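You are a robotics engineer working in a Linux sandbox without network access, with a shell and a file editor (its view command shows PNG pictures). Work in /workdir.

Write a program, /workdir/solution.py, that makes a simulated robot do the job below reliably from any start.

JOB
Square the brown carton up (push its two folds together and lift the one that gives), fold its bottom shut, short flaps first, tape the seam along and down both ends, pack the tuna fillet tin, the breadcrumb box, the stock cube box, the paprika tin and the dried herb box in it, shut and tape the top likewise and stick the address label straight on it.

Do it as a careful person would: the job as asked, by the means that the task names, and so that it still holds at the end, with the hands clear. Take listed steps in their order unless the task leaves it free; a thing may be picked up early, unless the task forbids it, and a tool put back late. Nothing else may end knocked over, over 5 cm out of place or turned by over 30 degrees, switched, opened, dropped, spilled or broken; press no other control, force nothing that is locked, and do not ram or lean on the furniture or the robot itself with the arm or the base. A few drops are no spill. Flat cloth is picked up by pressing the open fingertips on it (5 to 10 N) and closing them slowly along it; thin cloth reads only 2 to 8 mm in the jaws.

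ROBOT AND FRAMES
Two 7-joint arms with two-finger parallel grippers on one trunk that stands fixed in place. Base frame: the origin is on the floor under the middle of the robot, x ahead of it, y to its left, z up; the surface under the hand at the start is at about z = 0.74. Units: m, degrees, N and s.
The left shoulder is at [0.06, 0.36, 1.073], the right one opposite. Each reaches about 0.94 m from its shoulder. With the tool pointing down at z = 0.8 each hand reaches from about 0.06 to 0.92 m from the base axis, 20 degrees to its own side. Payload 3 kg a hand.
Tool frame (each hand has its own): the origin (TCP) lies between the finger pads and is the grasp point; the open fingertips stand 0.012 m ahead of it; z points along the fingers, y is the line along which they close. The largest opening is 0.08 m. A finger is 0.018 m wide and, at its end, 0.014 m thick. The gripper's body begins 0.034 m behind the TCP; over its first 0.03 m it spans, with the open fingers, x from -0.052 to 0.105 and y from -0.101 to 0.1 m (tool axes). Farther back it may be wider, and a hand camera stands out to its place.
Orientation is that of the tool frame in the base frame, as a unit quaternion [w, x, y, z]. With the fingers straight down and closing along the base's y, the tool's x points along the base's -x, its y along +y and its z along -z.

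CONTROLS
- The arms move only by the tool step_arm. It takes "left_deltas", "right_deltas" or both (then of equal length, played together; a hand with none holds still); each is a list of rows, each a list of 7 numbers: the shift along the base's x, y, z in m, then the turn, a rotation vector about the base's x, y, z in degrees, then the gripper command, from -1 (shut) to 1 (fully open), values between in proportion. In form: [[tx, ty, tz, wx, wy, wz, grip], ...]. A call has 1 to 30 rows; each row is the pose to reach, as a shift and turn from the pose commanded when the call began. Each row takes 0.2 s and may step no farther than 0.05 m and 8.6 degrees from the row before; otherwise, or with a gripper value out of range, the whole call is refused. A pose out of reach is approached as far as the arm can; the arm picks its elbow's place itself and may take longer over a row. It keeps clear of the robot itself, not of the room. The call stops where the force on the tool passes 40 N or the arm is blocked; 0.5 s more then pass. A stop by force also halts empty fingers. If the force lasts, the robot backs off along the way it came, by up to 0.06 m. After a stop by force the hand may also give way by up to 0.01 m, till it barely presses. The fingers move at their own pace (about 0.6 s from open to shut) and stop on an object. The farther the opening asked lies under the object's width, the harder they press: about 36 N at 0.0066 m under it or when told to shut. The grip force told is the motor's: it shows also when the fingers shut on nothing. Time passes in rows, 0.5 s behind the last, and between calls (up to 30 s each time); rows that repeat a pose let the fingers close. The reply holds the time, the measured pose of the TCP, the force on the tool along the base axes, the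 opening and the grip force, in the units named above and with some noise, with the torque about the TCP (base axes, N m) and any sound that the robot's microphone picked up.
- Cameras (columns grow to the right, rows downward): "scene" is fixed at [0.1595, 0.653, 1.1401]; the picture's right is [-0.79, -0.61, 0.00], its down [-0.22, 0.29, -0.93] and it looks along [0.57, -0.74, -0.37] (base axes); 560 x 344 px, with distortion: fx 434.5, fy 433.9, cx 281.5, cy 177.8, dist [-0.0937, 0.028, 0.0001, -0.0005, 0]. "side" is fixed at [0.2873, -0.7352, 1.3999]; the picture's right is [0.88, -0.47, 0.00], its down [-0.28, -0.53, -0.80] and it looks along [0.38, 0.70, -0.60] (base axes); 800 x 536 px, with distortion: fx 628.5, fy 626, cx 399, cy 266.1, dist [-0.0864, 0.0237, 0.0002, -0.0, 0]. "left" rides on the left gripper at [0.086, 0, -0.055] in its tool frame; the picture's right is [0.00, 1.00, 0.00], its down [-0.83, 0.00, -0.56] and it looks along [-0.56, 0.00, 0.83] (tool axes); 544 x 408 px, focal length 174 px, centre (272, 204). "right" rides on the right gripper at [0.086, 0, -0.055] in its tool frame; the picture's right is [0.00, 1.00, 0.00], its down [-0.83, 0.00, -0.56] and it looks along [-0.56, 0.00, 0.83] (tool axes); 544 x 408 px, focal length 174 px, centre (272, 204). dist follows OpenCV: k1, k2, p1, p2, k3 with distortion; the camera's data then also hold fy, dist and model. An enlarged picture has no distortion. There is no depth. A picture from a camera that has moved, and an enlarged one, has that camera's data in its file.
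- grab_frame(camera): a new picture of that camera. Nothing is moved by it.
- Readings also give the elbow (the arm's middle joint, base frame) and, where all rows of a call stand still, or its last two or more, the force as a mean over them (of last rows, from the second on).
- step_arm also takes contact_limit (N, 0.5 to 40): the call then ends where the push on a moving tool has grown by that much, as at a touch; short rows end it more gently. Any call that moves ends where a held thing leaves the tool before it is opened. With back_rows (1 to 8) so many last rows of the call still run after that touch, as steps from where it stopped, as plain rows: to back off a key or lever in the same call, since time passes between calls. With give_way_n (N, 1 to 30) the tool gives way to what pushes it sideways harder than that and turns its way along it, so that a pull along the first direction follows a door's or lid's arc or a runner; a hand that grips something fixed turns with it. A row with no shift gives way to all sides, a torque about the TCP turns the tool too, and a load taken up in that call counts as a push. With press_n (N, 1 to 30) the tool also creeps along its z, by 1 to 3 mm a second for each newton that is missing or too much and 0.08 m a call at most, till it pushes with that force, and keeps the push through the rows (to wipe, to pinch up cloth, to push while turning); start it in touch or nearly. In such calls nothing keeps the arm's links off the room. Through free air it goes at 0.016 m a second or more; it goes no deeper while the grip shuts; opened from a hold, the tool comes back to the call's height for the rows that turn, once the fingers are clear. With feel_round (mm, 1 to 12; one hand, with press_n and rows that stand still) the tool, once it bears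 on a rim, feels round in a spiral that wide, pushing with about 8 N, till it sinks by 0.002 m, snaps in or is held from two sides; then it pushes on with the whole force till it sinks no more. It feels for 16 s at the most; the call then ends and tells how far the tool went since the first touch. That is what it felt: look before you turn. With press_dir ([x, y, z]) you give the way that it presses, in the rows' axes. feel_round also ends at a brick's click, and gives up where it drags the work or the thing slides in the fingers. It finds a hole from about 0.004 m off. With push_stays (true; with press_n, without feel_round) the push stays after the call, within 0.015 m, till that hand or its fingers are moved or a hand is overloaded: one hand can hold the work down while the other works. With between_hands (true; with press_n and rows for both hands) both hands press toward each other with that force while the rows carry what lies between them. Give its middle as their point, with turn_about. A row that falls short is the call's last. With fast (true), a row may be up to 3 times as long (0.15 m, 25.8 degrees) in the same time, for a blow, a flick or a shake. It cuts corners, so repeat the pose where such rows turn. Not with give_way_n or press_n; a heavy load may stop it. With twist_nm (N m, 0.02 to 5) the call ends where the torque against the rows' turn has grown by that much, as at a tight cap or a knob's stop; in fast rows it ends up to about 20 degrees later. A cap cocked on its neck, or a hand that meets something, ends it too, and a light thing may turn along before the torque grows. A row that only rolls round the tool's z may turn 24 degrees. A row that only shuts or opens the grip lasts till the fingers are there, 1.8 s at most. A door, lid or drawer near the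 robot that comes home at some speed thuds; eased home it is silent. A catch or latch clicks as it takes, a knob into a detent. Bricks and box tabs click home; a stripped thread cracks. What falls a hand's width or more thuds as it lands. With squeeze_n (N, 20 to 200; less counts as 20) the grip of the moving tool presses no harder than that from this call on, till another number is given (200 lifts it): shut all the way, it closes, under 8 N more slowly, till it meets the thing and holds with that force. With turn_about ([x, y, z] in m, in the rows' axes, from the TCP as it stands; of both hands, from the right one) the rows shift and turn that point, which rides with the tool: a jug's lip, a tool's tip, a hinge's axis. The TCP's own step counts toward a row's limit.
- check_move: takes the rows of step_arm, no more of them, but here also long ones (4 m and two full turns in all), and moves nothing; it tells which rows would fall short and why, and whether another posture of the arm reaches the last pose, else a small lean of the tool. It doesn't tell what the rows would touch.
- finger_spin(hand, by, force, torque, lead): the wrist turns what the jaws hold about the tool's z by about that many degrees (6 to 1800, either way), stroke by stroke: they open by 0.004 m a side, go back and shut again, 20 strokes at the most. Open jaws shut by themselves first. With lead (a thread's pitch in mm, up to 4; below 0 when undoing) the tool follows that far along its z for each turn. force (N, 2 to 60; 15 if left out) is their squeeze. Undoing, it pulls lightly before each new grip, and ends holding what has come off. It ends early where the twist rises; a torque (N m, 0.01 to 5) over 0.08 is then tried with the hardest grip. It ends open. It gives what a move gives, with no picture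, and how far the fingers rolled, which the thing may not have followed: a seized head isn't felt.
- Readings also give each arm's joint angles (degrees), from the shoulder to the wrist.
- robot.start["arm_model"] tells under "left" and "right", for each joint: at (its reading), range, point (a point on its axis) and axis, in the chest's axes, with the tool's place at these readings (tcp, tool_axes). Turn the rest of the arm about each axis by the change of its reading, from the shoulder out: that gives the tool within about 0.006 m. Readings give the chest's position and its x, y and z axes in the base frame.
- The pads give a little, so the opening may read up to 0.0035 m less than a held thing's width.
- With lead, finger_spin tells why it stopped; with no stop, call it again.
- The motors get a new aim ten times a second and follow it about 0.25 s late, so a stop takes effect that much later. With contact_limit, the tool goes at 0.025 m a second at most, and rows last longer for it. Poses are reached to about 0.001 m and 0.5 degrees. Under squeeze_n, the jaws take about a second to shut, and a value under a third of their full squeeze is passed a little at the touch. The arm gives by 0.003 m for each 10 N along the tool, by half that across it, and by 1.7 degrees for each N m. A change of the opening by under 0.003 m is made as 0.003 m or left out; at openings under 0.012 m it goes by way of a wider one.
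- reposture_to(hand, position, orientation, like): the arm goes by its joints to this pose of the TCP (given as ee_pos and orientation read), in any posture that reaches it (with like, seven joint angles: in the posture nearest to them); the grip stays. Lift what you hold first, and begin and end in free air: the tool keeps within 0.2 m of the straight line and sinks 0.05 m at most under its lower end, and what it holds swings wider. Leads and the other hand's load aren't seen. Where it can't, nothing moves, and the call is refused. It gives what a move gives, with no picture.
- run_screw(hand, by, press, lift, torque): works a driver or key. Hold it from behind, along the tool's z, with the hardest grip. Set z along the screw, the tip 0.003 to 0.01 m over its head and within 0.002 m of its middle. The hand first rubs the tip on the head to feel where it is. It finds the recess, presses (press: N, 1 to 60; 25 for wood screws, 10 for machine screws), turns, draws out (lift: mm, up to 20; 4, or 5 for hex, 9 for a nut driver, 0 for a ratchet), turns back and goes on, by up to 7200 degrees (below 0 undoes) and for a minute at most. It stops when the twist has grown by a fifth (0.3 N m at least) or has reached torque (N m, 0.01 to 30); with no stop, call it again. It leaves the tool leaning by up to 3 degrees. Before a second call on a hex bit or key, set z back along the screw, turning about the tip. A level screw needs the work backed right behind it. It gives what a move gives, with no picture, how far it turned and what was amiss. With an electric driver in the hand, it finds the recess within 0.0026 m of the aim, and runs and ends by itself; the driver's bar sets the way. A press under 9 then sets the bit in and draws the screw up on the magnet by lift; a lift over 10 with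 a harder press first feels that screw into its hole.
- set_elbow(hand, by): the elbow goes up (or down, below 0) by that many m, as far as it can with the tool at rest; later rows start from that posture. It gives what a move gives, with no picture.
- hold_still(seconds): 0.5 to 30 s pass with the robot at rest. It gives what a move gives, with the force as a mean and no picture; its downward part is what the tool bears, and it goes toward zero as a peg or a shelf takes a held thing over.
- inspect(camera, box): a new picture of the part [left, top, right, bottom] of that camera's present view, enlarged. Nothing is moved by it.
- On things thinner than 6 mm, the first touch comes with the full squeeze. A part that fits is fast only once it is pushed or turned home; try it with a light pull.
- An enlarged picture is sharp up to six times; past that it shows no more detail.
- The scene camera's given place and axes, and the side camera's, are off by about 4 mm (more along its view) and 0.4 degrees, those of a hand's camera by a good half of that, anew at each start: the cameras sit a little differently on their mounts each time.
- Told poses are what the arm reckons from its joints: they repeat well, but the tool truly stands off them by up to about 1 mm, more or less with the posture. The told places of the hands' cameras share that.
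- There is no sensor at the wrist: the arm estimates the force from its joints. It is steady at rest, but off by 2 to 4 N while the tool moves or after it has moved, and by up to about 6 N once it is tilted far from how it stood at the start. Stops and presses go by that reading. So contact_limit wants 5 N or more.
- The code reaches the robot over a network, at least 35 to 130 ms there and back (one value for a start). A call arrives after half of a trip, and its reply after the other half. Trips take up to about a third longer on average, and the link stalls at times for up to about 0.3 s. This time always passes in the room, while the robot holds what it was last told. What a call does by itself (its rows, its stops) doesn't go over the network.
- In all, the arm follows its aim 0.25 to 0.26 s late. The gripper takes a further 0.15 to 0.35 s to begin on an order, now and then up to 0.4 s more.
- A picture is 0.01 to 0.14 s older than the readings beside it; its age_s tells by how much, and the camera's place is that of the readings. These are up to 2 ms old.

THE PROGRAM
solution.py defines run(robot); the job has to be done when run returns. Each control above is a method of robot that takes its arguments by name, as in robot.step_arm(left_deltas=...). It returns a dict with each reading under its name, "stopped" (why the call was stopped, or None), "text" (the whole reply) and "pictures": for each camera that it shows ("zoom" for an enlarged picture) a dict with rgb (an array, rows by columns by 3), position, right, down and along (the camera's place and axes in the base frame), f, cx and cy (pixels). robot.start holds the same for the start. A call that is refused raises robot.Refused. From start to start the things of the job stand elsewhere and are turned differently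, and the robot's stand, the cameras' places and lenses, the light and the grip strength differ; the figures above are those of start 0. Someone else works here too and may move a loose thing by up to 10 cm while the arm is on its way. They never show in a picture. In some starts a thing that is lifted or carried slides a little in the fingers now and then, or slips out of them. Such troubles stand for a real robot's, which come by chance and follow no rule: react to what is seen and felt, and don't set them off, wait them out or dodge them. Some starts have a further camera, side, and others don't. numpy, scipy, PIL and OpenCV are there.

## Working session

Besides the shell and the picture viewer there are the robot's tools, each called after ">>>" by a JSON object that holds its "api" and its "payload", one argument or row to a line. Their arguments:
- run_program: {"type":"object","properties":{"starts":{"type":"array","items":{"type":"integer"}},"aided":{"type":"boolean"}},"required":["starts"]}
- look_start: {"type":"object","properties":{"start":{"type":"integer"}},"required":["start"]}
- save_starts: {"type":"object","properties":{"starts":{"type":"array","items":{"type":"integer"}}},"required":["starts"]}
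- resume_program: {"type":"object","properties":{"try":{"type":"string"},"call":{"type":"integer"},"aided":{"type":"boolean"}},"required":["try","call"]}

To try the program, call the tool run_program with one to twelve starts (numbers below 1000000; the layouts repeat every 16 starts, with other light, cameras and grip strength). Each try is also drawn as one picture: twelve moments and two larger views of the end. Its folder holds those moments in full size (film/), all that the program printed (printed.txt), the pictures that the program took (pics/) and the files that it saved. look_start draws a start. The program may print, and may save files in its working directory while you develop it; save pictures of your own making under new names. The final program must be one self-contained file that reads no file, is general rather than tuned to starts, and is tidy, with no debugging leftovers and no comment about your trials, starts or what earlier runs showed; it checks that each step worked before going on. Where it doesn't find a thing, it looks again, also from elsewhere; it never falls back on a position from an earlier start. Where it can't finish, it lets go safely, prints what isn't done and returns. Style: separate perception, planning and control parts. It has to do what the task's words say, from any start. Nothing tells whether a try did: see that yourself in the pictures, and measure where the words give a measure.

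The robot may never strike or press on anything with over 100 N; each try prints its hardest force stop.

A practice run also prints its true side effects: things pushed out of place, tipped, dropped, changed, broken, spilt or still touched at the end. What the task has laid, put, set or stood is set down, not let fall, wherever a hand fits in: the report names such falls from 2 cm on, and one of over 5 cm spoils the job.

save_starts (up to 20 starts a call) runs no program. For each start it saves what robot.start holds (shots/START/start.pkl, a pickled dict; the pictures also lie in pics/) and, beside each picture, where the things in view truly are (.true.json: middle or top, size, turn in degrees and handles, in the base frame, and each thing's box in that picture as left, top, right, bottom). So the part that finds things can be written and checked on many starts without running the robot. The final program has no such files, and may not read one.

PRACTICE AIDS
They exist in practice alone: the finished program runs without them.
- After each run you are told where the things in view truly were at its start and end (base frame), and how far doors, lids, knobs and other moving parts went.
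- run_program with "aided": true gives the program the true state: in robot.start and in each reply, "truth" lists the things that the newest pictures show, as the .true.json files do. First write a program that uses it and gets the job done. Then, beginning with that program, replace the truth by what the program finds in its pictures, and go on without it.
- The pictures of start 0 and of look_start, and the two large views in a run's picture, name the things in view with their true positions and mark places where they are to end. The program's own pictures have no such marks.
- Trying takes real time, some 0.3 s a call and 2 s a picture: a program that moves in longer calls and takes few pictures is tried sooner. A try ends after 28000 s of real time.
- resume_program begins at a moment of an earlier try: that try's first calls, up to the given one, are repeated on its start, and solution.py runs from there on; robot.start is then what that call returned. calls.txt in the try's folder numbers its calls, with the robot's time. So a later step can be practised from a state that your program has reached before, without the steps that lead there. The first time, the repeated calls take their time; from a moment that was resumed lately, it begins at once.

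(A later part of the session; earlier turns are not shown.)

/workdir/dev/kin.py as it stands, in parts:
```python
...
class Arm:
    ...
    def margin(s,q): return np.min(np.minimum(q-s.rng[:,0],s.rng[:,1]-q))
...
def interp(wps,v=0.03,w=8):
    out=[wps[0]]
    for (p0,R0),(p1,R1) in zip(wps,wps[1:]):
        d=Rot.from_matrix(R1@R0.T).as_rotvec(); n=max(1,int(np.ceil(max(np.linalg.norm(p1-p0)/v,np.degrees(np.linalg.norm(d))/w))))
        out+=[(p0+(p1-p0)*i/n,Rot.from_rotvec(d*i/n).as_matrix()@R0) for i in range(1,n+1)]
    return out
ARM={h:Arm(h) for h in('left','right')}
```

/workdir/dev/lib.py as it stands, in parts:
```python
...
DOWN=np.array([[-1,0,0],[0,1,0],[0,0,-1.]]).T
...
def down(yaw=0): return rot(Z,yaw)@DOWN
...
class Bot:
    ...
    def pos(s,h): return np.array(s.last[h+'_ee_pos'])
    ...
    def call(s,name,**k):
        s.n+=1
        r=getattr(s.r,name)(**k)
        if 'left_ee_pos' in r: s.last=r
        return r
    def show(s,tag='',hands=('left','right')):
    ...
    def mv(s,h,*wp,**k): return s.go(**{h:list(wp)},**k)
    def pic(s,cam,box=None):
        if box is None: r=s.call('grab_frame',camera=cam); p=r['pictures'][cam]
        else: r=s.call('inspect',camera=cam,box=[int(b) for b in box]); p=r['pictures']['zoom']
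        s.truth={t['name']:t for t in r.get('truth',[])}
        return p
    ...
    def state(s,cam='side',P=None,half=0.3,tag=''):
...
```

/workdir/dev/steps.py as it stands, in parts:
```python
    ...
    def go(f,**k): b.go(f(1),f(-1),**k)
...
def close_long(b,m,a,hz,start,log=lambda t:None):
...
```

>>> {"api": "resume_program", "payload": {
  "try": "025_start0",
  "call": 32,
  "aided": true
}}

```text
start 0: the program ran to its end; ended at 137 s after 48 calls; force stops 0; side effects: none; picture: runs/028_start0/film.png
truly, at the start (base frame, m): brown carton middle [0.739, -0.123, 0.744], turned -105.0 degrees; tuna fillet tin middle [0.571, 0.208, 0.753], turned 135.0 degrees; brown carton inside top [0.701, -0.113, 0.82], turned -105.0 degrees; breadcrumb box middle [0.733, 0.211, 0.756], turned 93.0 degrees; stock cube box middle [0.557, 0.097, 0.752], turned -92.0 degrees; paprika tin middle [0.637, 0.083, 0.755], turned -93.0 degrees; dried herb box middle [0.75, 0.07, 0.753], turned -89.0 degrees; address label middle [0.843, 0.168, 0.815], turned -107.0 degrees; brown carton back bottom flap middle [0.621, -0.247, 0.753], turned to 0.0 degrees (shut 90.0, open 0.0); brown carton right bottom flap middle [0.616, -0.282, 0.746], turned to -0.0 degrees (shut 90.0, open 0.0); brown carton front bottom flap middle [0.658, -0.102, 0.744], turned to 0.0 degrees (shut 90.0, open 0.0); slim hot pepper tuna can middle [0.605, 0.363, 0.768], turned -65.0 degrees; brown carton left bottom flap middle [0.671, -0.069, 0.75], turned to 0.0 degrees (shut 90.0, open 0.0); brown carton back wall middle [0.702, -0.268, 0.753], turned to 178.0 degrees (shut 90.0, open 0.0); brown carton right wall middle [0.693, -0.302, 0.746], turned to 2.0 degrees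 (shut 90.0, open 0.0); slim sweet corn tuna can middle [0.605, 0.445, 0.768], turned -125.0 degrees
truly, at the end (base frame, m): brown carton middle [0.663, -0.113, 0.863], turned -179.0 degrees; tuna fillet tin middle [0.571, 0.208, 0.753], turned 135.0 degrees; breadcrumb box middle [0.733, 0.211, 0.756], turned 93.0 degrees; stock cube box middle [0.557, 0.097, 0.752], turned -92.0 degrees; paprika tin middle [0.637, 0.083, 0.755], turned -93.0 degrees; dried herb box middle [0.75, 0.07, 0.753], turned -89.0 degrees; address label middle [0.843, 0.168, 0.815], turned -107.0 degrees; brown carton back bottom flap middle [0.66, -0.242, 0.938], turned to 40.8 degrees (shut 90.0, open 0.0); brown carton front bottom flap middle [0.664, -0.141, 0.935], turned to 47.3 degrees (shut 90.0, open 0.0); brown carton back wall middle [0.661, -0.267, 0.863], turned to 92.4 degrees (shut 90.0, open 0.0); brown carton right bottom flap middle [0.588, -0.193, 0.906], turned to 88.4 degrees (shut 90.0, open 0.0); brown carton left bottom flap middle [0.736, -0.187, 0.906], turned to 88.6 degrees (shut 90.0, open 0.0); brown carton left wall middle [0.774, -0.187, 0.863], turned to 87.6 degrees (shut 90.0, open 0.0); brown carton right wall middle [0.55, -0.192, 0.863], turned to 87.6 degrees (shut 90.0, open 0.0); brown carton back top flap middle [0.661, -0.266, 0.78], turned to 0.5 degrees (shut 90.0, open 0.0); brown carton front top flap middle [0.663, -0.114, 0.78], turned to 1.8 degrees (shut 90.0, open 0.0)
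truly, parts that move: brown carton back bottom flap turns from 90 (shut) to 0 (open) degrees: 0 at the start, -89.4 to 86.3 on the way, 40.8 at the end; brown carton right bottom flap turns from 90 (shut) to 0 (open) degrees: -0 at the start, -0 to 117.7 on the way, 88.4 at the end; brown carton front bottom flap turns from 90 (shut) to 0 (open) degrees: 0 at the start, -87.7 to 84.7 on the way, 47.3 at the end; brown carton left bottom flap turns from 90 (shut) to 0 (open) degrees: 0 at the start, 0 to 117.4 on the way, 88.6 at the end; brown carton back wall turns from 90 (shut) to 0 (open) degrees: 178 at the start, 92.4 to 178 on the way, 92.4 at the end; brown carton right wall turns from 90 (shut) to 0 (open) degrees: 2 at the start, 2 to 87.6 on the way, 87.6 at the end; brown carton left wall turns from 90 (shut) to 0 (open) degrees: 77.6 at the start, 77.6 to 87.6 on the way, 87.6 at the end; brown carton back top flap turns from 90 (shut) to 0 (open) degrees: 0.1 at the start, -0.1 to 5.1 on the way, 0.5 at the end
   upright [ 0.663  -0.1715  0.863 ] 6.0 78.0 {}
   upright [ 0.6625 -0.1725  0.863 ] 5.0 80.1 {'back bottom flap': -44.7, 'front bottom flap': -44.0}
14 125 FL [-1.4  0.5 -1.4] FR [-0.1  1.3  3.9] C [0.668, -0.108, 0.863] -180.0 90 BaBo=-44.6 BaT=1 BaW=92.7 FBo=-43.8 RBo=117.7 RW=87.3 
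17 up FL [-2.2  0.  -0.7] FR [-0.5  0.6 -0.9] C [0.667, -0.108, 0.863] -180.0 90 BaBo=-44.5 BaW=92.6 FBo=-43.8 LW=87.4 RBo=61.2 RW=87.4 
   upright [ 0.664  -0.1845  0.863 ] 0.0 87.8 {'right bottom flap': 61.2, 'front bottom flap': -43.8, 'back bottom flap': -44.5}
23 125 FL [-1.9 -1.4 -0.2] FR [-1.3 -0.1  4.7] C [0.666, -0.108, 0.863] -179.0 90 BaBo=-44.5 BaW=92.6 FBo=-43.7 FT=0.8 LBo=117.4 LW=87.4 RBo=76.7 
26 up FL [-1.1 -1.  -0.5] FR [-0.8  0.5 -0.7] C [0.666, -0.108, 0.863] -179.0 90 BaBo=-44.5 BaW=92.6 FBo=-43.7 LBo=60.9 LW=87.4 RBo=61.2 RW=87.4 
   upright [ 0.6635 -0.185   0.863 ] 1.0 87.1 {'left bottom flap': 60.9, 'front bottom flap': -43.7, 'back bottom flap': -44.5, 'right bottom flap': 61.2}
31 held FL [-0.6  0.1 -0.2] FR [ 0.3 -0.6  3.8] C [0.664, -0.108, 0.863] -179.0 90 BaBo=-44.5 BaT=1.1 BaW=92.6 FBo=-43.7 LBo=89.6 LW=87.4 RBo=89.6 RW=87.4 
34 30 FL [-1.6  0.7  0.5] FR [ 0.8 -1.7  2.9] C [0.663, -0.112, 0.864] -179.0 90 BaBo=-44.4 BaT=2.2 BaW=92.6 FBo=26.4 LBo=89.7 LW=87.4 RBo=89.8 RW=87.4 
36 90 FL [-2.1  3.7  5.8] FR [ 0.8 -1.5  2.7] C [0.664, -0.116, 0.863] -179.0 90 BaBo=-44.4 BaT=5.1 BaW=92.6 FBo=82.2 LBo=89.7 LW=87.4 RBo=89.7 RW=87.4 
38 out FL [-1.5  1.6  5. ] FR [-1.   0.7  0. ] C [0.664, -0.117, 0.863] -179.0 90 BaBo=-44.4 BaW=92.6 FBo=82.6 FT=-1 LBo=89.5 LW=87.4 RBo=88.9 RW=87.4 
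41 30 FL [-0.8  1.7  3.8] FR [-0.4 -3.8 -0.7] C [0.664, -0.115, 0.863] -179.0 90 BaBo=35 BaW=92.6 FBo=84 LBo=89.5 LW=87.4 RBo=89 RW=87.4 
43 90 FL [-0.5  1.7  3.9] FR [ 0.9 -2.9  6.1] C [0.664, -0.111, 0.863] -179.0 90 BaBo=86.3 BaW=92.5 FBo=84.7 FT=3.9 LBo=89.6 LW=87.5 RBo=89.6 RW=87.5 
46 free FL [-1.9 -1.6 -1. ] FR [-1.   0.2 -1. ] C [0.663, -0.113, 0.863] -179.0 90 BaBo=40.8 BaW=92.4 FBo=47.3 LBo=88.6 LW=87.6 RBo=88.4 RW=87.6 
   upright [ 0.662 -0.19   0.863] 1.0 88.3 {'back bottom flap': 40.8, 'front bottom flap': 47.3, 'right bottom flap': 88.4, 'left bottom flap': 88.6}
```

```bash
cd /workdir
tail -2 runs/028_start0/calls.txt; cd dev && python3 - <<'E'
from kin import *
np.set_printoptions(precision=0)
A=ARM['right']
def gunpose(roller,phi):
    t=np.radians(phi); gx=np.array([-np.cos(t),0,np.sin(t)]); gz=-Y; gy=np.cross(gz,gx); G=np.column_stack([gx,gy,gz])
    return roller+G@np.array([-0.1805,0.036,0]), G@DOWN
for zt in (0.912,0.834):
  for yc in(-0.19,-0.39):
    g=np.array([0.70,-0.551+yc+0.19,0.769])
    path=interp([(A.p0,A.R0),(g,DOWN),(g+Z*0.2,DOWN),gunpose(np.array([0.78,yc,zt+0.05]),-95),gunpose(np.array([0.78,yc,zt-0.045]),-95),gunpose(np.array([0.78,yc,zt+0.012]),-95),gunpose(np.array([0.53,yc,zt+0.012]),-135),gunpose(np.array([0.53,yc,zt-0.045]),-140),gunpose(np.array([0.53,yc,zt-0.045]),-110)])
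    o=A.path(path); print(zt,yc,max(e for q,e in o)*1000,min(A.margin(q) for q,e in o))
    for q,e in o[::8]: print('    ',q,round(e*1000))
E
cd ..; cat > solution.py <<'E'
import sys; sys.path.insert(0,'/workdir/dev')
from steps import *
def gunpose(roller,phi):
    t=np.radians(phi); gx=np.array([-np.cos(t),0,np.sin(t)]); gz=-Y; gy=np.cross(gz,gx); G=np.column_stack([gx,gy,gz])
    return roller+G@np.array([-0.1805,0.036,0.005]), G@DOWN
def run(robot):
    b=Bot(robot); b.verbose=True
    g=np.array([0.70,-0.551,0.766])
    b.go((np.array([0.6,0.15,1.05]),down(0),0.08),(g+Z*0.22,down(0),0.05))
    b.mv('right',(g+Z*0.04,)); b.mv('right',(g,),v=0.01,hold=1)
    b.mv('right',(None,None,0.0),hold=5)
    b.mv('right',(g+Z*0.03,),v=0.005,hold=3); b.state('side',g,0.25)
    b.mv('right',(g+Z*0.25,)); b.call('hold_still',seconds=1); b.show(); b.state('side',g+Z*0.25,0.25)
    b.mv('right',gunpose(np.array([0.72,-0.36,0.90]),-95),hold=2); b.state('side',b.pos('right')-Z*0.08,0.25);  b.state('scene',b.pos('right')-Z*0.08,0.2); b.pic('right')
    print(b.truth.get('red tape gun'),b.last['right_joint angles'])
E
```

```text
79 136.6 s inspect
80 136.6 s inspect
0.912 -0.19 2.5996004096115868e-06 18.599774493019112
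     [ 16.  -6.   5. 140.   1.  45.  21.] 0
     [  4.  16.  -5. 130.   2.  34.  -3.] 0
     [-12.  46.  -5.  97.   6.  37. -20.] 0
     [-10.  29.  -6.  91.   7.  66. -15.] 0
     [-15.  54.   6.  44.  45. 111.  39.] 0
     [-14.  46.  17.  72.  78.  86.  59.] 0
     [-20.  26.  19. 104.  82.  87.  35.] 0
     [-25.  -8.  19. 149.  86.  96.  -4.] 0
     [-25.   4.  20. 141.  85.  92.  16.] 0
0.912 -0.39 1644.9511845960667 0.0
     [ 16.  -6.   5. 140.   1.  45.  21.] 0
     [  3.   9.  -7. 135.   2.  36.  -5.] 0
     [-13.  34.  -9. 109.   9.  38. -28.] 0
     [-25.  54.  -9.  72.   9.  54. -36.] 0
     [-28.  67.  -0.  21.   9. 110. -14.] 8
     [ -9.  90.  66.   6.  -2. 146.  64.] 499
     [-11.  95.  71.   6.  21. 119.  86.] 296
     [-164.  -99.  164.    6.  152.  -33. -209.] 1295
     [-164.  -99.  164.    6.  164.  -33. -209.] 1401
0.834 -0.19 2.8963415992439705e-07 21.162387148746205
     [ 16.  -6.   5. 140.   1.  45.  21.] 0
     [  4.  16.  -5. 130.   2.  34.  -3.] 0
     [-12.  46.  -5.  97.   6.  37. -20.] 0
     [-10.  29.  -6.  91.   7.  66. -15.] 0
     [-14.  54.   6.  50.  44. 106.  34.] 0
     [-14.  53.  17.  71.  77.  86.  53.] 0
     [-20.  33.  19. 104.  80.  85.  28.] 0
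     [-26.   5.  20. 148.  84.  91. -14.] 0
     [-25.  16.  20. 139.  83.  88.   7.] 0
0.834 -0.39 437.87265960810277 0.0
     [ 16.  -6.   5. 140.   1.  45.  21.] 0
     [  3.   9.  -7. 135.   2.  36.  -5.] 0
     [-13.  34.  -9. 109.   9.  38. -28.] 0
     [-25.  54.  -9.  72.   9.  54. -36.] 0
     [-28.  66.  -0.  23.   9. 108. -14.] 4
     [-14.  93.  63.   6.   1. 141.  59.] 408
     [-42.  78.  53.  52.  34.  90.  65.] 0
     [-70.  46.  55. 107.  47.  84.  29.] 0
     [-96.  26.  60. 141.  46.  90. -13.] 0
```

>>> {"api": "resume_program", "payload": {
  "try": "028_start0",
  "call": 80,
  "aided": true
}}

```text
start 0: the program ran to its end; ended at 157 s after 13 calls; force stops 0; side effects: rk gun is still touched; picture: runs/029_start0/film.png
truly, at the start (base frame, m): brown carton middle [0.739, -0.123, 0.744], turned -105.0 degrees; tuna fillet tin middle [0.571, 0.208, 0.753], turned 135.0 degrees; brown carton inside top [0.701, -0.113, 0.82], turned -105.0 degrees; breadcrumb box middle [0.733, 0.211, 0.756], turned 93.0 degrees; stock cube box middle [0.557, 0.097, 0.752], turned -92.0 degrees; paprika tin middle [0.637, 0.083, 0.755], turned -93.0 degrees; dried herb box middle [0.75, 0.07, 0.753], turned -89.0 degrees; address label middle [0.843, 0.168, 0.815], turned -107.0 degrees; brown carton back bottom flap middle [0.621, -0.247, 0.753], turned to 0.0 degrees (shut 90.0, open 0.0); brown carton right bottom flap middle [0.616, -0.282, 0.746], turned to -0.0 degrees (shut 90.0, open 0.0); brown carton front bottom flap middle [0.658, -0.102, 0.744], turned to 0.0 degrees (shut 90.0, open 0.0); slim hot pepper tuna can middle [0.605, 0.363, 0.768], turned -65.0 degrees; brown carton left bottom flap middle [0.671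, -0.069, 0.75], turned to 0.0 degrees (shut 90.0, open 0.0); brown carton back wall middle [0.702, -0.268, 0.753], turned to 178.0 degrees (shut 90.0, open 0.0); brown carton right wall middle [0.693, -0.302, 0.746], turned to 2.0 degrees (shut 90.0, open 0.0); slim sweet corn tuna can middle [0.605, 0.445, 0.768], turned -125.0 degrees
truly, at the end (base frame, m): brown carton middle [0.663, -0.113, 0.863], turned -179.0 degrees; tuna fillet tin middle [0.571, 0.208, 0.753], turned 135.0 degrees; breadcrumb box middle [0.733, 0.211, 0.756], turned 93.0 degrees; stock cube box middle [0.557, 0.097, 0.752], turned -92.0 degrees; paprika tin middle [0.637, 0.083, 0.755], turned -93.0 degrees; dried herb box middle [0.75, 0.07, 0.753], turned -89.0 degrees; address label middle [0.843, 0.168, 0.815], turned -107.0 degrees; red tape gun middle [0.761, -0.37, 1.046], turned 2.0 degrees; brown carton back bottom flap middle [0.66, -0.242, 0.938], turned to 40.8 degrees (shut 90.0, open 0.0); brown carton left bottom flap middle [0.736, -0.187, 0.906], turned to 88.6 degrees (shut 90.0, open 0.0); brown carton back wall middle [0.661, -0.267, 0.863], turned to 92.4 degrees (shut 90.0, open 0.0); brown carton front bottom flap middle [0.664, -0.141, 0.935], turned to 47.3 degrees (shut 90.0, open 0.0); brown carton left wall middle [0.774, -0.187, 0.863], turned to 87.6 degrees (shut 90.0, open 0.0); brown carton right bottom flap middle [0.588, -0.193, 0.906], turned to 88.4 degrees (shut 90.0, open 0.0); brown carton back top flap middle [0.661, -0.266, 0.78], turned to 0.5 degrees (shut 90.0, open 0.0); brown carton right wall middle [0.55, -0.192, 0.863], turned to 87.6 degrees (shut 90.0, open 0.0)
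truly, parts that move: brown carton back bottom flap turns from 90 (shut) to 0 (open) degrees: 0 at the start, -89.4 to 86.3 on the way, 40.8 at the end; brown carton right bottom flap turns from 90 (shut) to 0 (open) degrees: -0 at the start, -0 to 117.7 on the way, 88.4 at the end; brown carton front bottom flap turns from 90 (shut) to 0 (open) degrees: 0 at the start, -87.7 to 84.7 on the way, 47.3 at the end; brown carton left bottom flap turns from 90 (shut) to 0 (open) degrees: 0 at the start, 0 to 117.4 on the way, 88.6 at the end; brown carton back wall turns from 90 (shut) to 0 (open) degrees: 178 at the start, 92.4 to 178 on the way, 92.4 at the end; brown carton right wall turns from 90 (shut) to 0 (open) degrees: 2 at the start, 2 to 87.6 on the way, 87.6 at the end; brown carton left wall turns from 90 (shut) to 0 (open) degrees: 77.6 at the start, 77.6 to 87.6 on the way, 87.6 at the end; brown carton back top flap turns from 90 (shut) to 0 (open) degrees: 0.1 at the start, -0.1 to 5.1 on the way, 0.5 at the end
[1] t=140.8  |l p[0.6002 0.149  1.0488] F[0.2 0.9 0.1] T[-0.18 -0.16  0.1 ] o0.0799 g0.0 |r p[ 0.6993 -0.5509  0.9864] F[ 0.   1.6 -1.4] T[-0.04  0.07 -0.08] o0.05 g0.0
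[2] t=142.4  |r p[ 0.7004 -0.5518  0.8067] F[0.2 0.3 0.7] T[0.   0.15 0.03] o0.05 g0.0
[3] t=143.9  |r p[ 0.7    -0.5512  0.7657] F[0.4 0.1 0. ] T[0.14 0.09 0.04] o0.05 g0.0
[4] t=146.2  |r p[ 0.6999 -0.5512  0.7656] F[ 1.2  0.  -0.1] T[ 0.1   0.34 -0.01] o0.022 g35.8
[5] t=148.6  |r p[ 0.6995 -0.5511  0.796 ] F[ 1.   0.9 -5.6] T[-0.18  0.37 -0.06] o0.022 g35.7
    STATE  BaTF=0.5 BaW=92.4 C[0.663, -0.113, 0.863] yaw-179.0 tilt90 FBoF=47.3 red tape gun[0.736, -0.535, 0.799] yaw0.0 tilt0
[7] t=150.6  |r p[ 0.6994 -0.5513  1.0163] F[ 0.1  0.9 -3.9] T[-0.06  0.35 -0.05] o0.022 g35.7
[8] t=152.1  |l p[0.6002 0.1489 1.049 ] F[-0.8  0.4  0.7] T[-0.07 -0.13  0.02] o0.0799 g0.0 |r p[ 0.6997 -0.5512  1.016 ] F[-0.1  0.8 -4.3] T[-0.05  0.35 -0.05] o0.022 g36.4
    STATE  BaBoF=40.8 BaW=92.4 C[0.663, -0.113, 0.863] yaw-179.0 tilt90 FBoF=47.3 red tape gun[0.737, -0.535, 1.019] yaw0.0 tilt0
[10] t=156.4  |r p[ 0.7398 -0.3656  1.0823] F[ 0.1  0.7 -5.2] T[ 0.09  0.06 -0.17] o0.022 g35.6
    STATE  BaBoF=40.8 BaTF=0.5 BaW=92.4 C[0.663, -0.113, 0.863] yaw-179.0 tilt90 FBoF=47.3 LBoF=88.6 LW=87.6 RBoF=88.4 red tape gun[0.761, -0.37, 1.046] yaw2.0 tilt90
    STATE  BaBoF=40.8 BaTF=0.5 BaW=92.4 C[0.663, -0.113, 0.863] yaw-179.0 tilt90 FBoF=47.3 LBoF=88.6 LW=87.6 RBoF=88.4 red tape gun[0.761, -0.37, 1.046] yaw2.0 tilt90
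{'name': 'red tape gun', 'centre': [0.761, -0.37, 1.046], 'size': [0.307, 0.125, 0.058], 'yaw': 2.0, 'tilt': 90, 'foot_top_z': [0.887, 1.204], 'handles': [[0.735, -0.37, 1.137]]} [-22.0, 41.2, 3.8, 80.0, 77.9, 105.0, 52.5]
```

```bash
cd /workdir; ls; echo; cat dev/lib.py
```

```text
dev
mont.py
pics
runs
shots
solution.py
start0
v

import numpy as np, json, pickle, time
from scipy.spatial.transform import Rotation as Rot
np.set_printoptions(precision=4, suppress=True, linewidth=160)
def unit(v):
    v=np.asarray(v,float); return v/np.linalg.norm(v)
def rot(axis,deg):
    return Rot.from_rotvec(unit(axis)*np.radians(deg)).as_matrix()
X,Y,Z=np.eye(3)
DOWN=np.array([[-1,0,0],[0,1,0],[0,0,-1.]]).T
def frame(z,y=None,x=None):
    z=unit(z)
    if y is not None:
        y=unit(np.asarray(y,float)-z*np.dot(y,z)); x=np.cross(y,z)
    else:
        x=unit(np.asarray(x,float)-z*np.dot(x,z)); y=np.cross(z,x)
    return np.column_stack([x,y,z])
def down(yaw=0): return rot(Z,yaw)@DOWN
def quat2R(q): return Rot.from_quat([q[1],q[2],q[3],q[0]]).as_matrix()
def R2quat(R):
    q=Rot.from_matrix(R).as_quat(); return [float(q[3]),float(q[0]),float(q[1]),float(q[2])]
def rv(R): return np.degrees(Rot.from_matrix(R).as_rotvec())
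def gcmd(w): return float(np.clip(w/0.04-1,-1,1))
class Bot:
    def __init__(s,robot):
        s.r=robot; s.last=robot.start; s.cmd={}; s.grip={}; s.n=0; s.verbose=True
        for h in('left','right'):
            s.sync(h)
            s.grip[h]=0.0 if s.last[h+'_grasp_force']>3 else s.last[h+'_opening']
    def pos(s,h): return np.array(s.last[h+'_ee_pos'])
    def R(s,h): return quat2R(s.last[h+'_orientation'])
    def F(s,h): return np.array(s.last[h+'_wrist_force'])
    def T(s,h): return np.array(s.last[h+'_wrist_torque'])
    def sync(s,h): s.cmd[h]=(s.pos(h),s.R(h))
    def call(s,name,**k):
        s.n+=1
        r=getattr(s.r,name)(**k)
        if 'left_ee_pos' in r: s.last=r
        return r
    def show(s,tag='',hands=('left','right')):
        o=f'[{s.n}] t={s.last["t"]} {tag}'
        for h in hands:
            o+=f' |{h[0]} p{s.pos(h)} F{s.F(h)} T{s.T(h)} o{s.last[h+"_opening"]} g{s.last[h+"_grasp_force"]}'
            e=np.linalg.norm(s.pos(h)-s.cmd[h][0]); a=np.linalg.norm(rv(s.R(h)@s.cmd[h][1].T))
            if e>0.003 or a>1.5: o+=f' ERR {e*1000:.0f}mm {a:.1f}deg'
        if s.last.get('stopped'): o+=' STOP '+str(s.last['stopped'])
        for l in s.last['text'].split('\n'):
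            if 'sound' in l.lower() or 'hear' in l.lower(): o+=' ## '+l
        print(o)
    def play(s,rows,tag='',**k):
        """rows: {hand:[(p,R,opening)...]}"""
        n=len(next(iter(rows.values()))); i=0
        while i<n:
            j=min(n,i+30)
            for h in rows:
                for m in range(i,j):
                    if np.linalg.norm(rv(rows[h][m][1]@s.cmd[h][1].T))>165: j=m; break
            a={h+'_deltas':[[*map(float,p-s.cmd[h][0]),*map(float,rv(R@s.cmd[h][1].T)),gcmd(g)] for p,R,g in rows[h][i:j]] for h in rows}
            r=s.call('step_arm',**a,**k)
            for h in rows:
                s.cmd[h]=rows[h][j-1][:2]; s.grip[h]=rows[h][j-1][2]
            if s.verbose: s.show(tag,tuple(rows))
            short=any(np.linalg.norm(s.pos(h)-s.cmd[h][0])>0.02 for h in rows) and 'press_n' not in k
            if short and not r['stopped']: print('   SHORT',s.n,[l[:200] for l in r['text'].split('\n') if 'reach' in l],[s.last[h+'_joint angles'] for h in rows])
            if short: r['stopped']=r['stopped'] or 'short'
            if r['stopped'] or 'press_n' in k or 'give_way_n' in k:
                for h in rows: s.sync(h)
            if r['stopped']: return r
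            i=j
        return r
    def go(s,left=None,right=None,v=0.04,w=7.5,tag='',hold=0,**k):
        """each: list of waypoints (p,R,g), None entries keep; both lists same length"""
        W={h:([x] if isinstance(x,tuple) else x) for h,x in(('left',left),('right',right)) if x is not None}
        cur={h:(*s.cmd[h],s.grip[h]) for h in W}; rows={h:[] for h in W}
        for i in range(max(len(x) for x in W.values())):
            nxt={}
            for h in W:
                t=W[h][min(i,len(W[h])-1)]; t=tuple(t)+(None,)*(3-len(t))
                nxt[h]=tuple(cur[h][m] if t[m] is None else (np.asarray(t[m],float) if m<2 else t[m]) for m in range(3))
            n=max(max(int(np.ceil(np.linalg.norm(nxt[h][0]-cur[h][0])/v-1e-6)),int(np.ceil(np.linalg.norm(rv(nxt[h][1]@cur[h][1].T))/w-1e-6)),1) for h in W)
            for h in W:
                d=Rot.from_matrix(nxt[h][1]@cur[h][1].T).as_rotvec()
                for m in range(1,n+1):
                    f=m/n
                    rows[h].append((cur[h][0]+f*(nxt[h][0]-cur[h][0]),Rot.from_rotvec(d*f).as_matrix()@cur[h][1],nxt[h][2]))
            cur=nxt
        for h in W: rows[h]+=[rows[h][-1]]*hold
        return s.play(rows,tag,**k)
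    def mv(s,h,*wp,**k): return s.go(**{h:list(wp)},**k)
    def pic(s,cam,box=None):
        if box is None: r=s.call('grab_frame',camera=cam); p=r['pictures'][cam]
        else: r=s.call('inspect',camera=cam,box=[int(b) for b in box]); p=r['pictures']['zoom']
        s.truth={t['name']:t for t in r.get('truth',[])}
        return p
    def at(s,cam,P,half):
        """zoom of a camera on a world point; half = half width in m"""
        c=s.camera(cam); H,W=c['rgb'].shape[:2]
        u,v=project(c,P); d=np.dot(np.asarray(P)-c['position'],c['along']); w=min(max(half*c['f']/d,W/12),W/2); h=w*H/W
        u=np.clip(u,w,W-w); v=np.clip(v,h,H-h)
        return s.pic(cam,[u-w,v-h,u+w,v+h])
    def camera(s,cam):
        if cam in('scene','side'): return s.fixed[cam]
        c=dict(s.fixed[cam]); R=s.R(cam)
        c['position']=s.pos(cam)+R@np.array([0.086,0,-0.055]); c['right']=R@Y; c['down']=R@unit([-0.826,0,-0.563]); c['along']=R@unit([-0.563,0,0.826])
        return c
    @property
    def fixed(s):
        if not hasattr(s,'_f'):
            s._f=s.r.start.get('pictures') or {}
            if 'scene' not in s._f or 'left' not in s._f: s._f=pickle.load(open(f'/workdir/shots/{START[0]}/start.pkl','rb'))['pictures']
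        return s._f
    def state(s,cam='side',P=None,half=0.3,tag=''):
        p=s.pic(cam) if P is None else s.at(cam,P,half)
        o=[]
        for n,t in s.truth.items():
            if n=='brown carton': o.append(f"C{t['centre']} yaw{t['yaw']} tilt{t['tilt']}")
            elif n.startswith('brown carton') and 'now' in t: o.append(''.join(w[0].upper()+(w[1] if w in('back','bottom') else '') for w in n.split()[2:])+f"={t['now']:g}")
            elif 'gun' in n or 'tape' in n: o.append(f"{n}{t.get('centre')} yaw{t.get('yaw')} tilt{t.get('tilt')}")
        print('    STATE',tag,' '.join(sorted(o)))
        return p
START=[0]
def project(c,P):
    d=np.asarray(P,float)-np.array(c['position']); z=d@np.array(c['along'])
    x=d@np.array(c['right'])/z; y=d@np.array(c['down'])/z
    if c.get('dist') is not None:
        k=c['dist']; r2=x*x+y*y; f=1+k[0]*r2+k[1]*r2*r2; x,y=x*f,y*f
    return np.stack([c['cx']+c['f']*x,c['cy']+c.get('fy',c['f'])*y],-1)
def ray(c,u,v):
    x=(np.asarray(u,float)-c['cx'])/c['f']; y=(np.asarray(v,float)-c['cy'])/c.get('fy',c['f'])
    if c.get('dist') is not None:
        k=c['dist']; x0,y0=x,y
        for _ in range(8):
            r2=x*x+y*y; f=1+k[0]*r2+k[1]*r2*r2; x,y=x0/f,y0/f
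    return x[...,None]*np.array(c['right'])+y[...,None]*np.array(c['down'])+np.array(c['along'])
def onz(c,u,v,z):
    d=ray(c,u,v); p=np.array(c['position']); return p+d*((z-p[2])/d[...,2])[...,None]
def look_pose(cam,target,up=Z):
    """tool pose with camera at cam looking at target; the picture's down is toward `up` (camera hangs upside down when tool points ahead)"""
    a=unit(np.array(target)-np.array(cam)); d=unit(np.array(up,float)-a*np.dot(up,a)); r=np.cross(d,a)
    C=np.column_stack([r,d,a]); Ct=np.column_stack([Y,unit([-0.826,0,-0.563]),unit([-0.563,0,0.826])])
    R=C@Ct.T
    return np.array(cam)-R@np.array([0.086,0,-0.055]),R
def carton(b,cam='side'):
    b.state(cam)
    t=b.truth['brown carton']; c=np.array(t['centre']); c[2]=0.742; a=np.radians(t['yaw']); u=np.array([np.cos(a),np.sin(a),0]); w=np.cross(Z,u)
    return c,u,w
def walls(b,tag='',cam='scene',P=(0.66,-0.2,0.8),half=0.3):
    b.at(cam,np.array(P),half); T=b.truth
    W=[T[k]['now'] for k in ('brown carton right wall','brown carton left wall') if k in T]
    C=T.get('brown carton',{})
    fl={''.join(w[0].upper() for w in k.split()[2:4])+('' if 'back' not in k else 'a'):t['now'] for k,t in T.items() if 'flap' in k and abs(t['now'])>1}
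    print(b.n,tag,'FL',b.F('left'),'FR',b.F('right'),'W',W[:1],'C',C.get('centre'),C.get('yaw'),C.get('tilt'),fl,b.last['stopped'] or '')
    return W[0] if W else None
```

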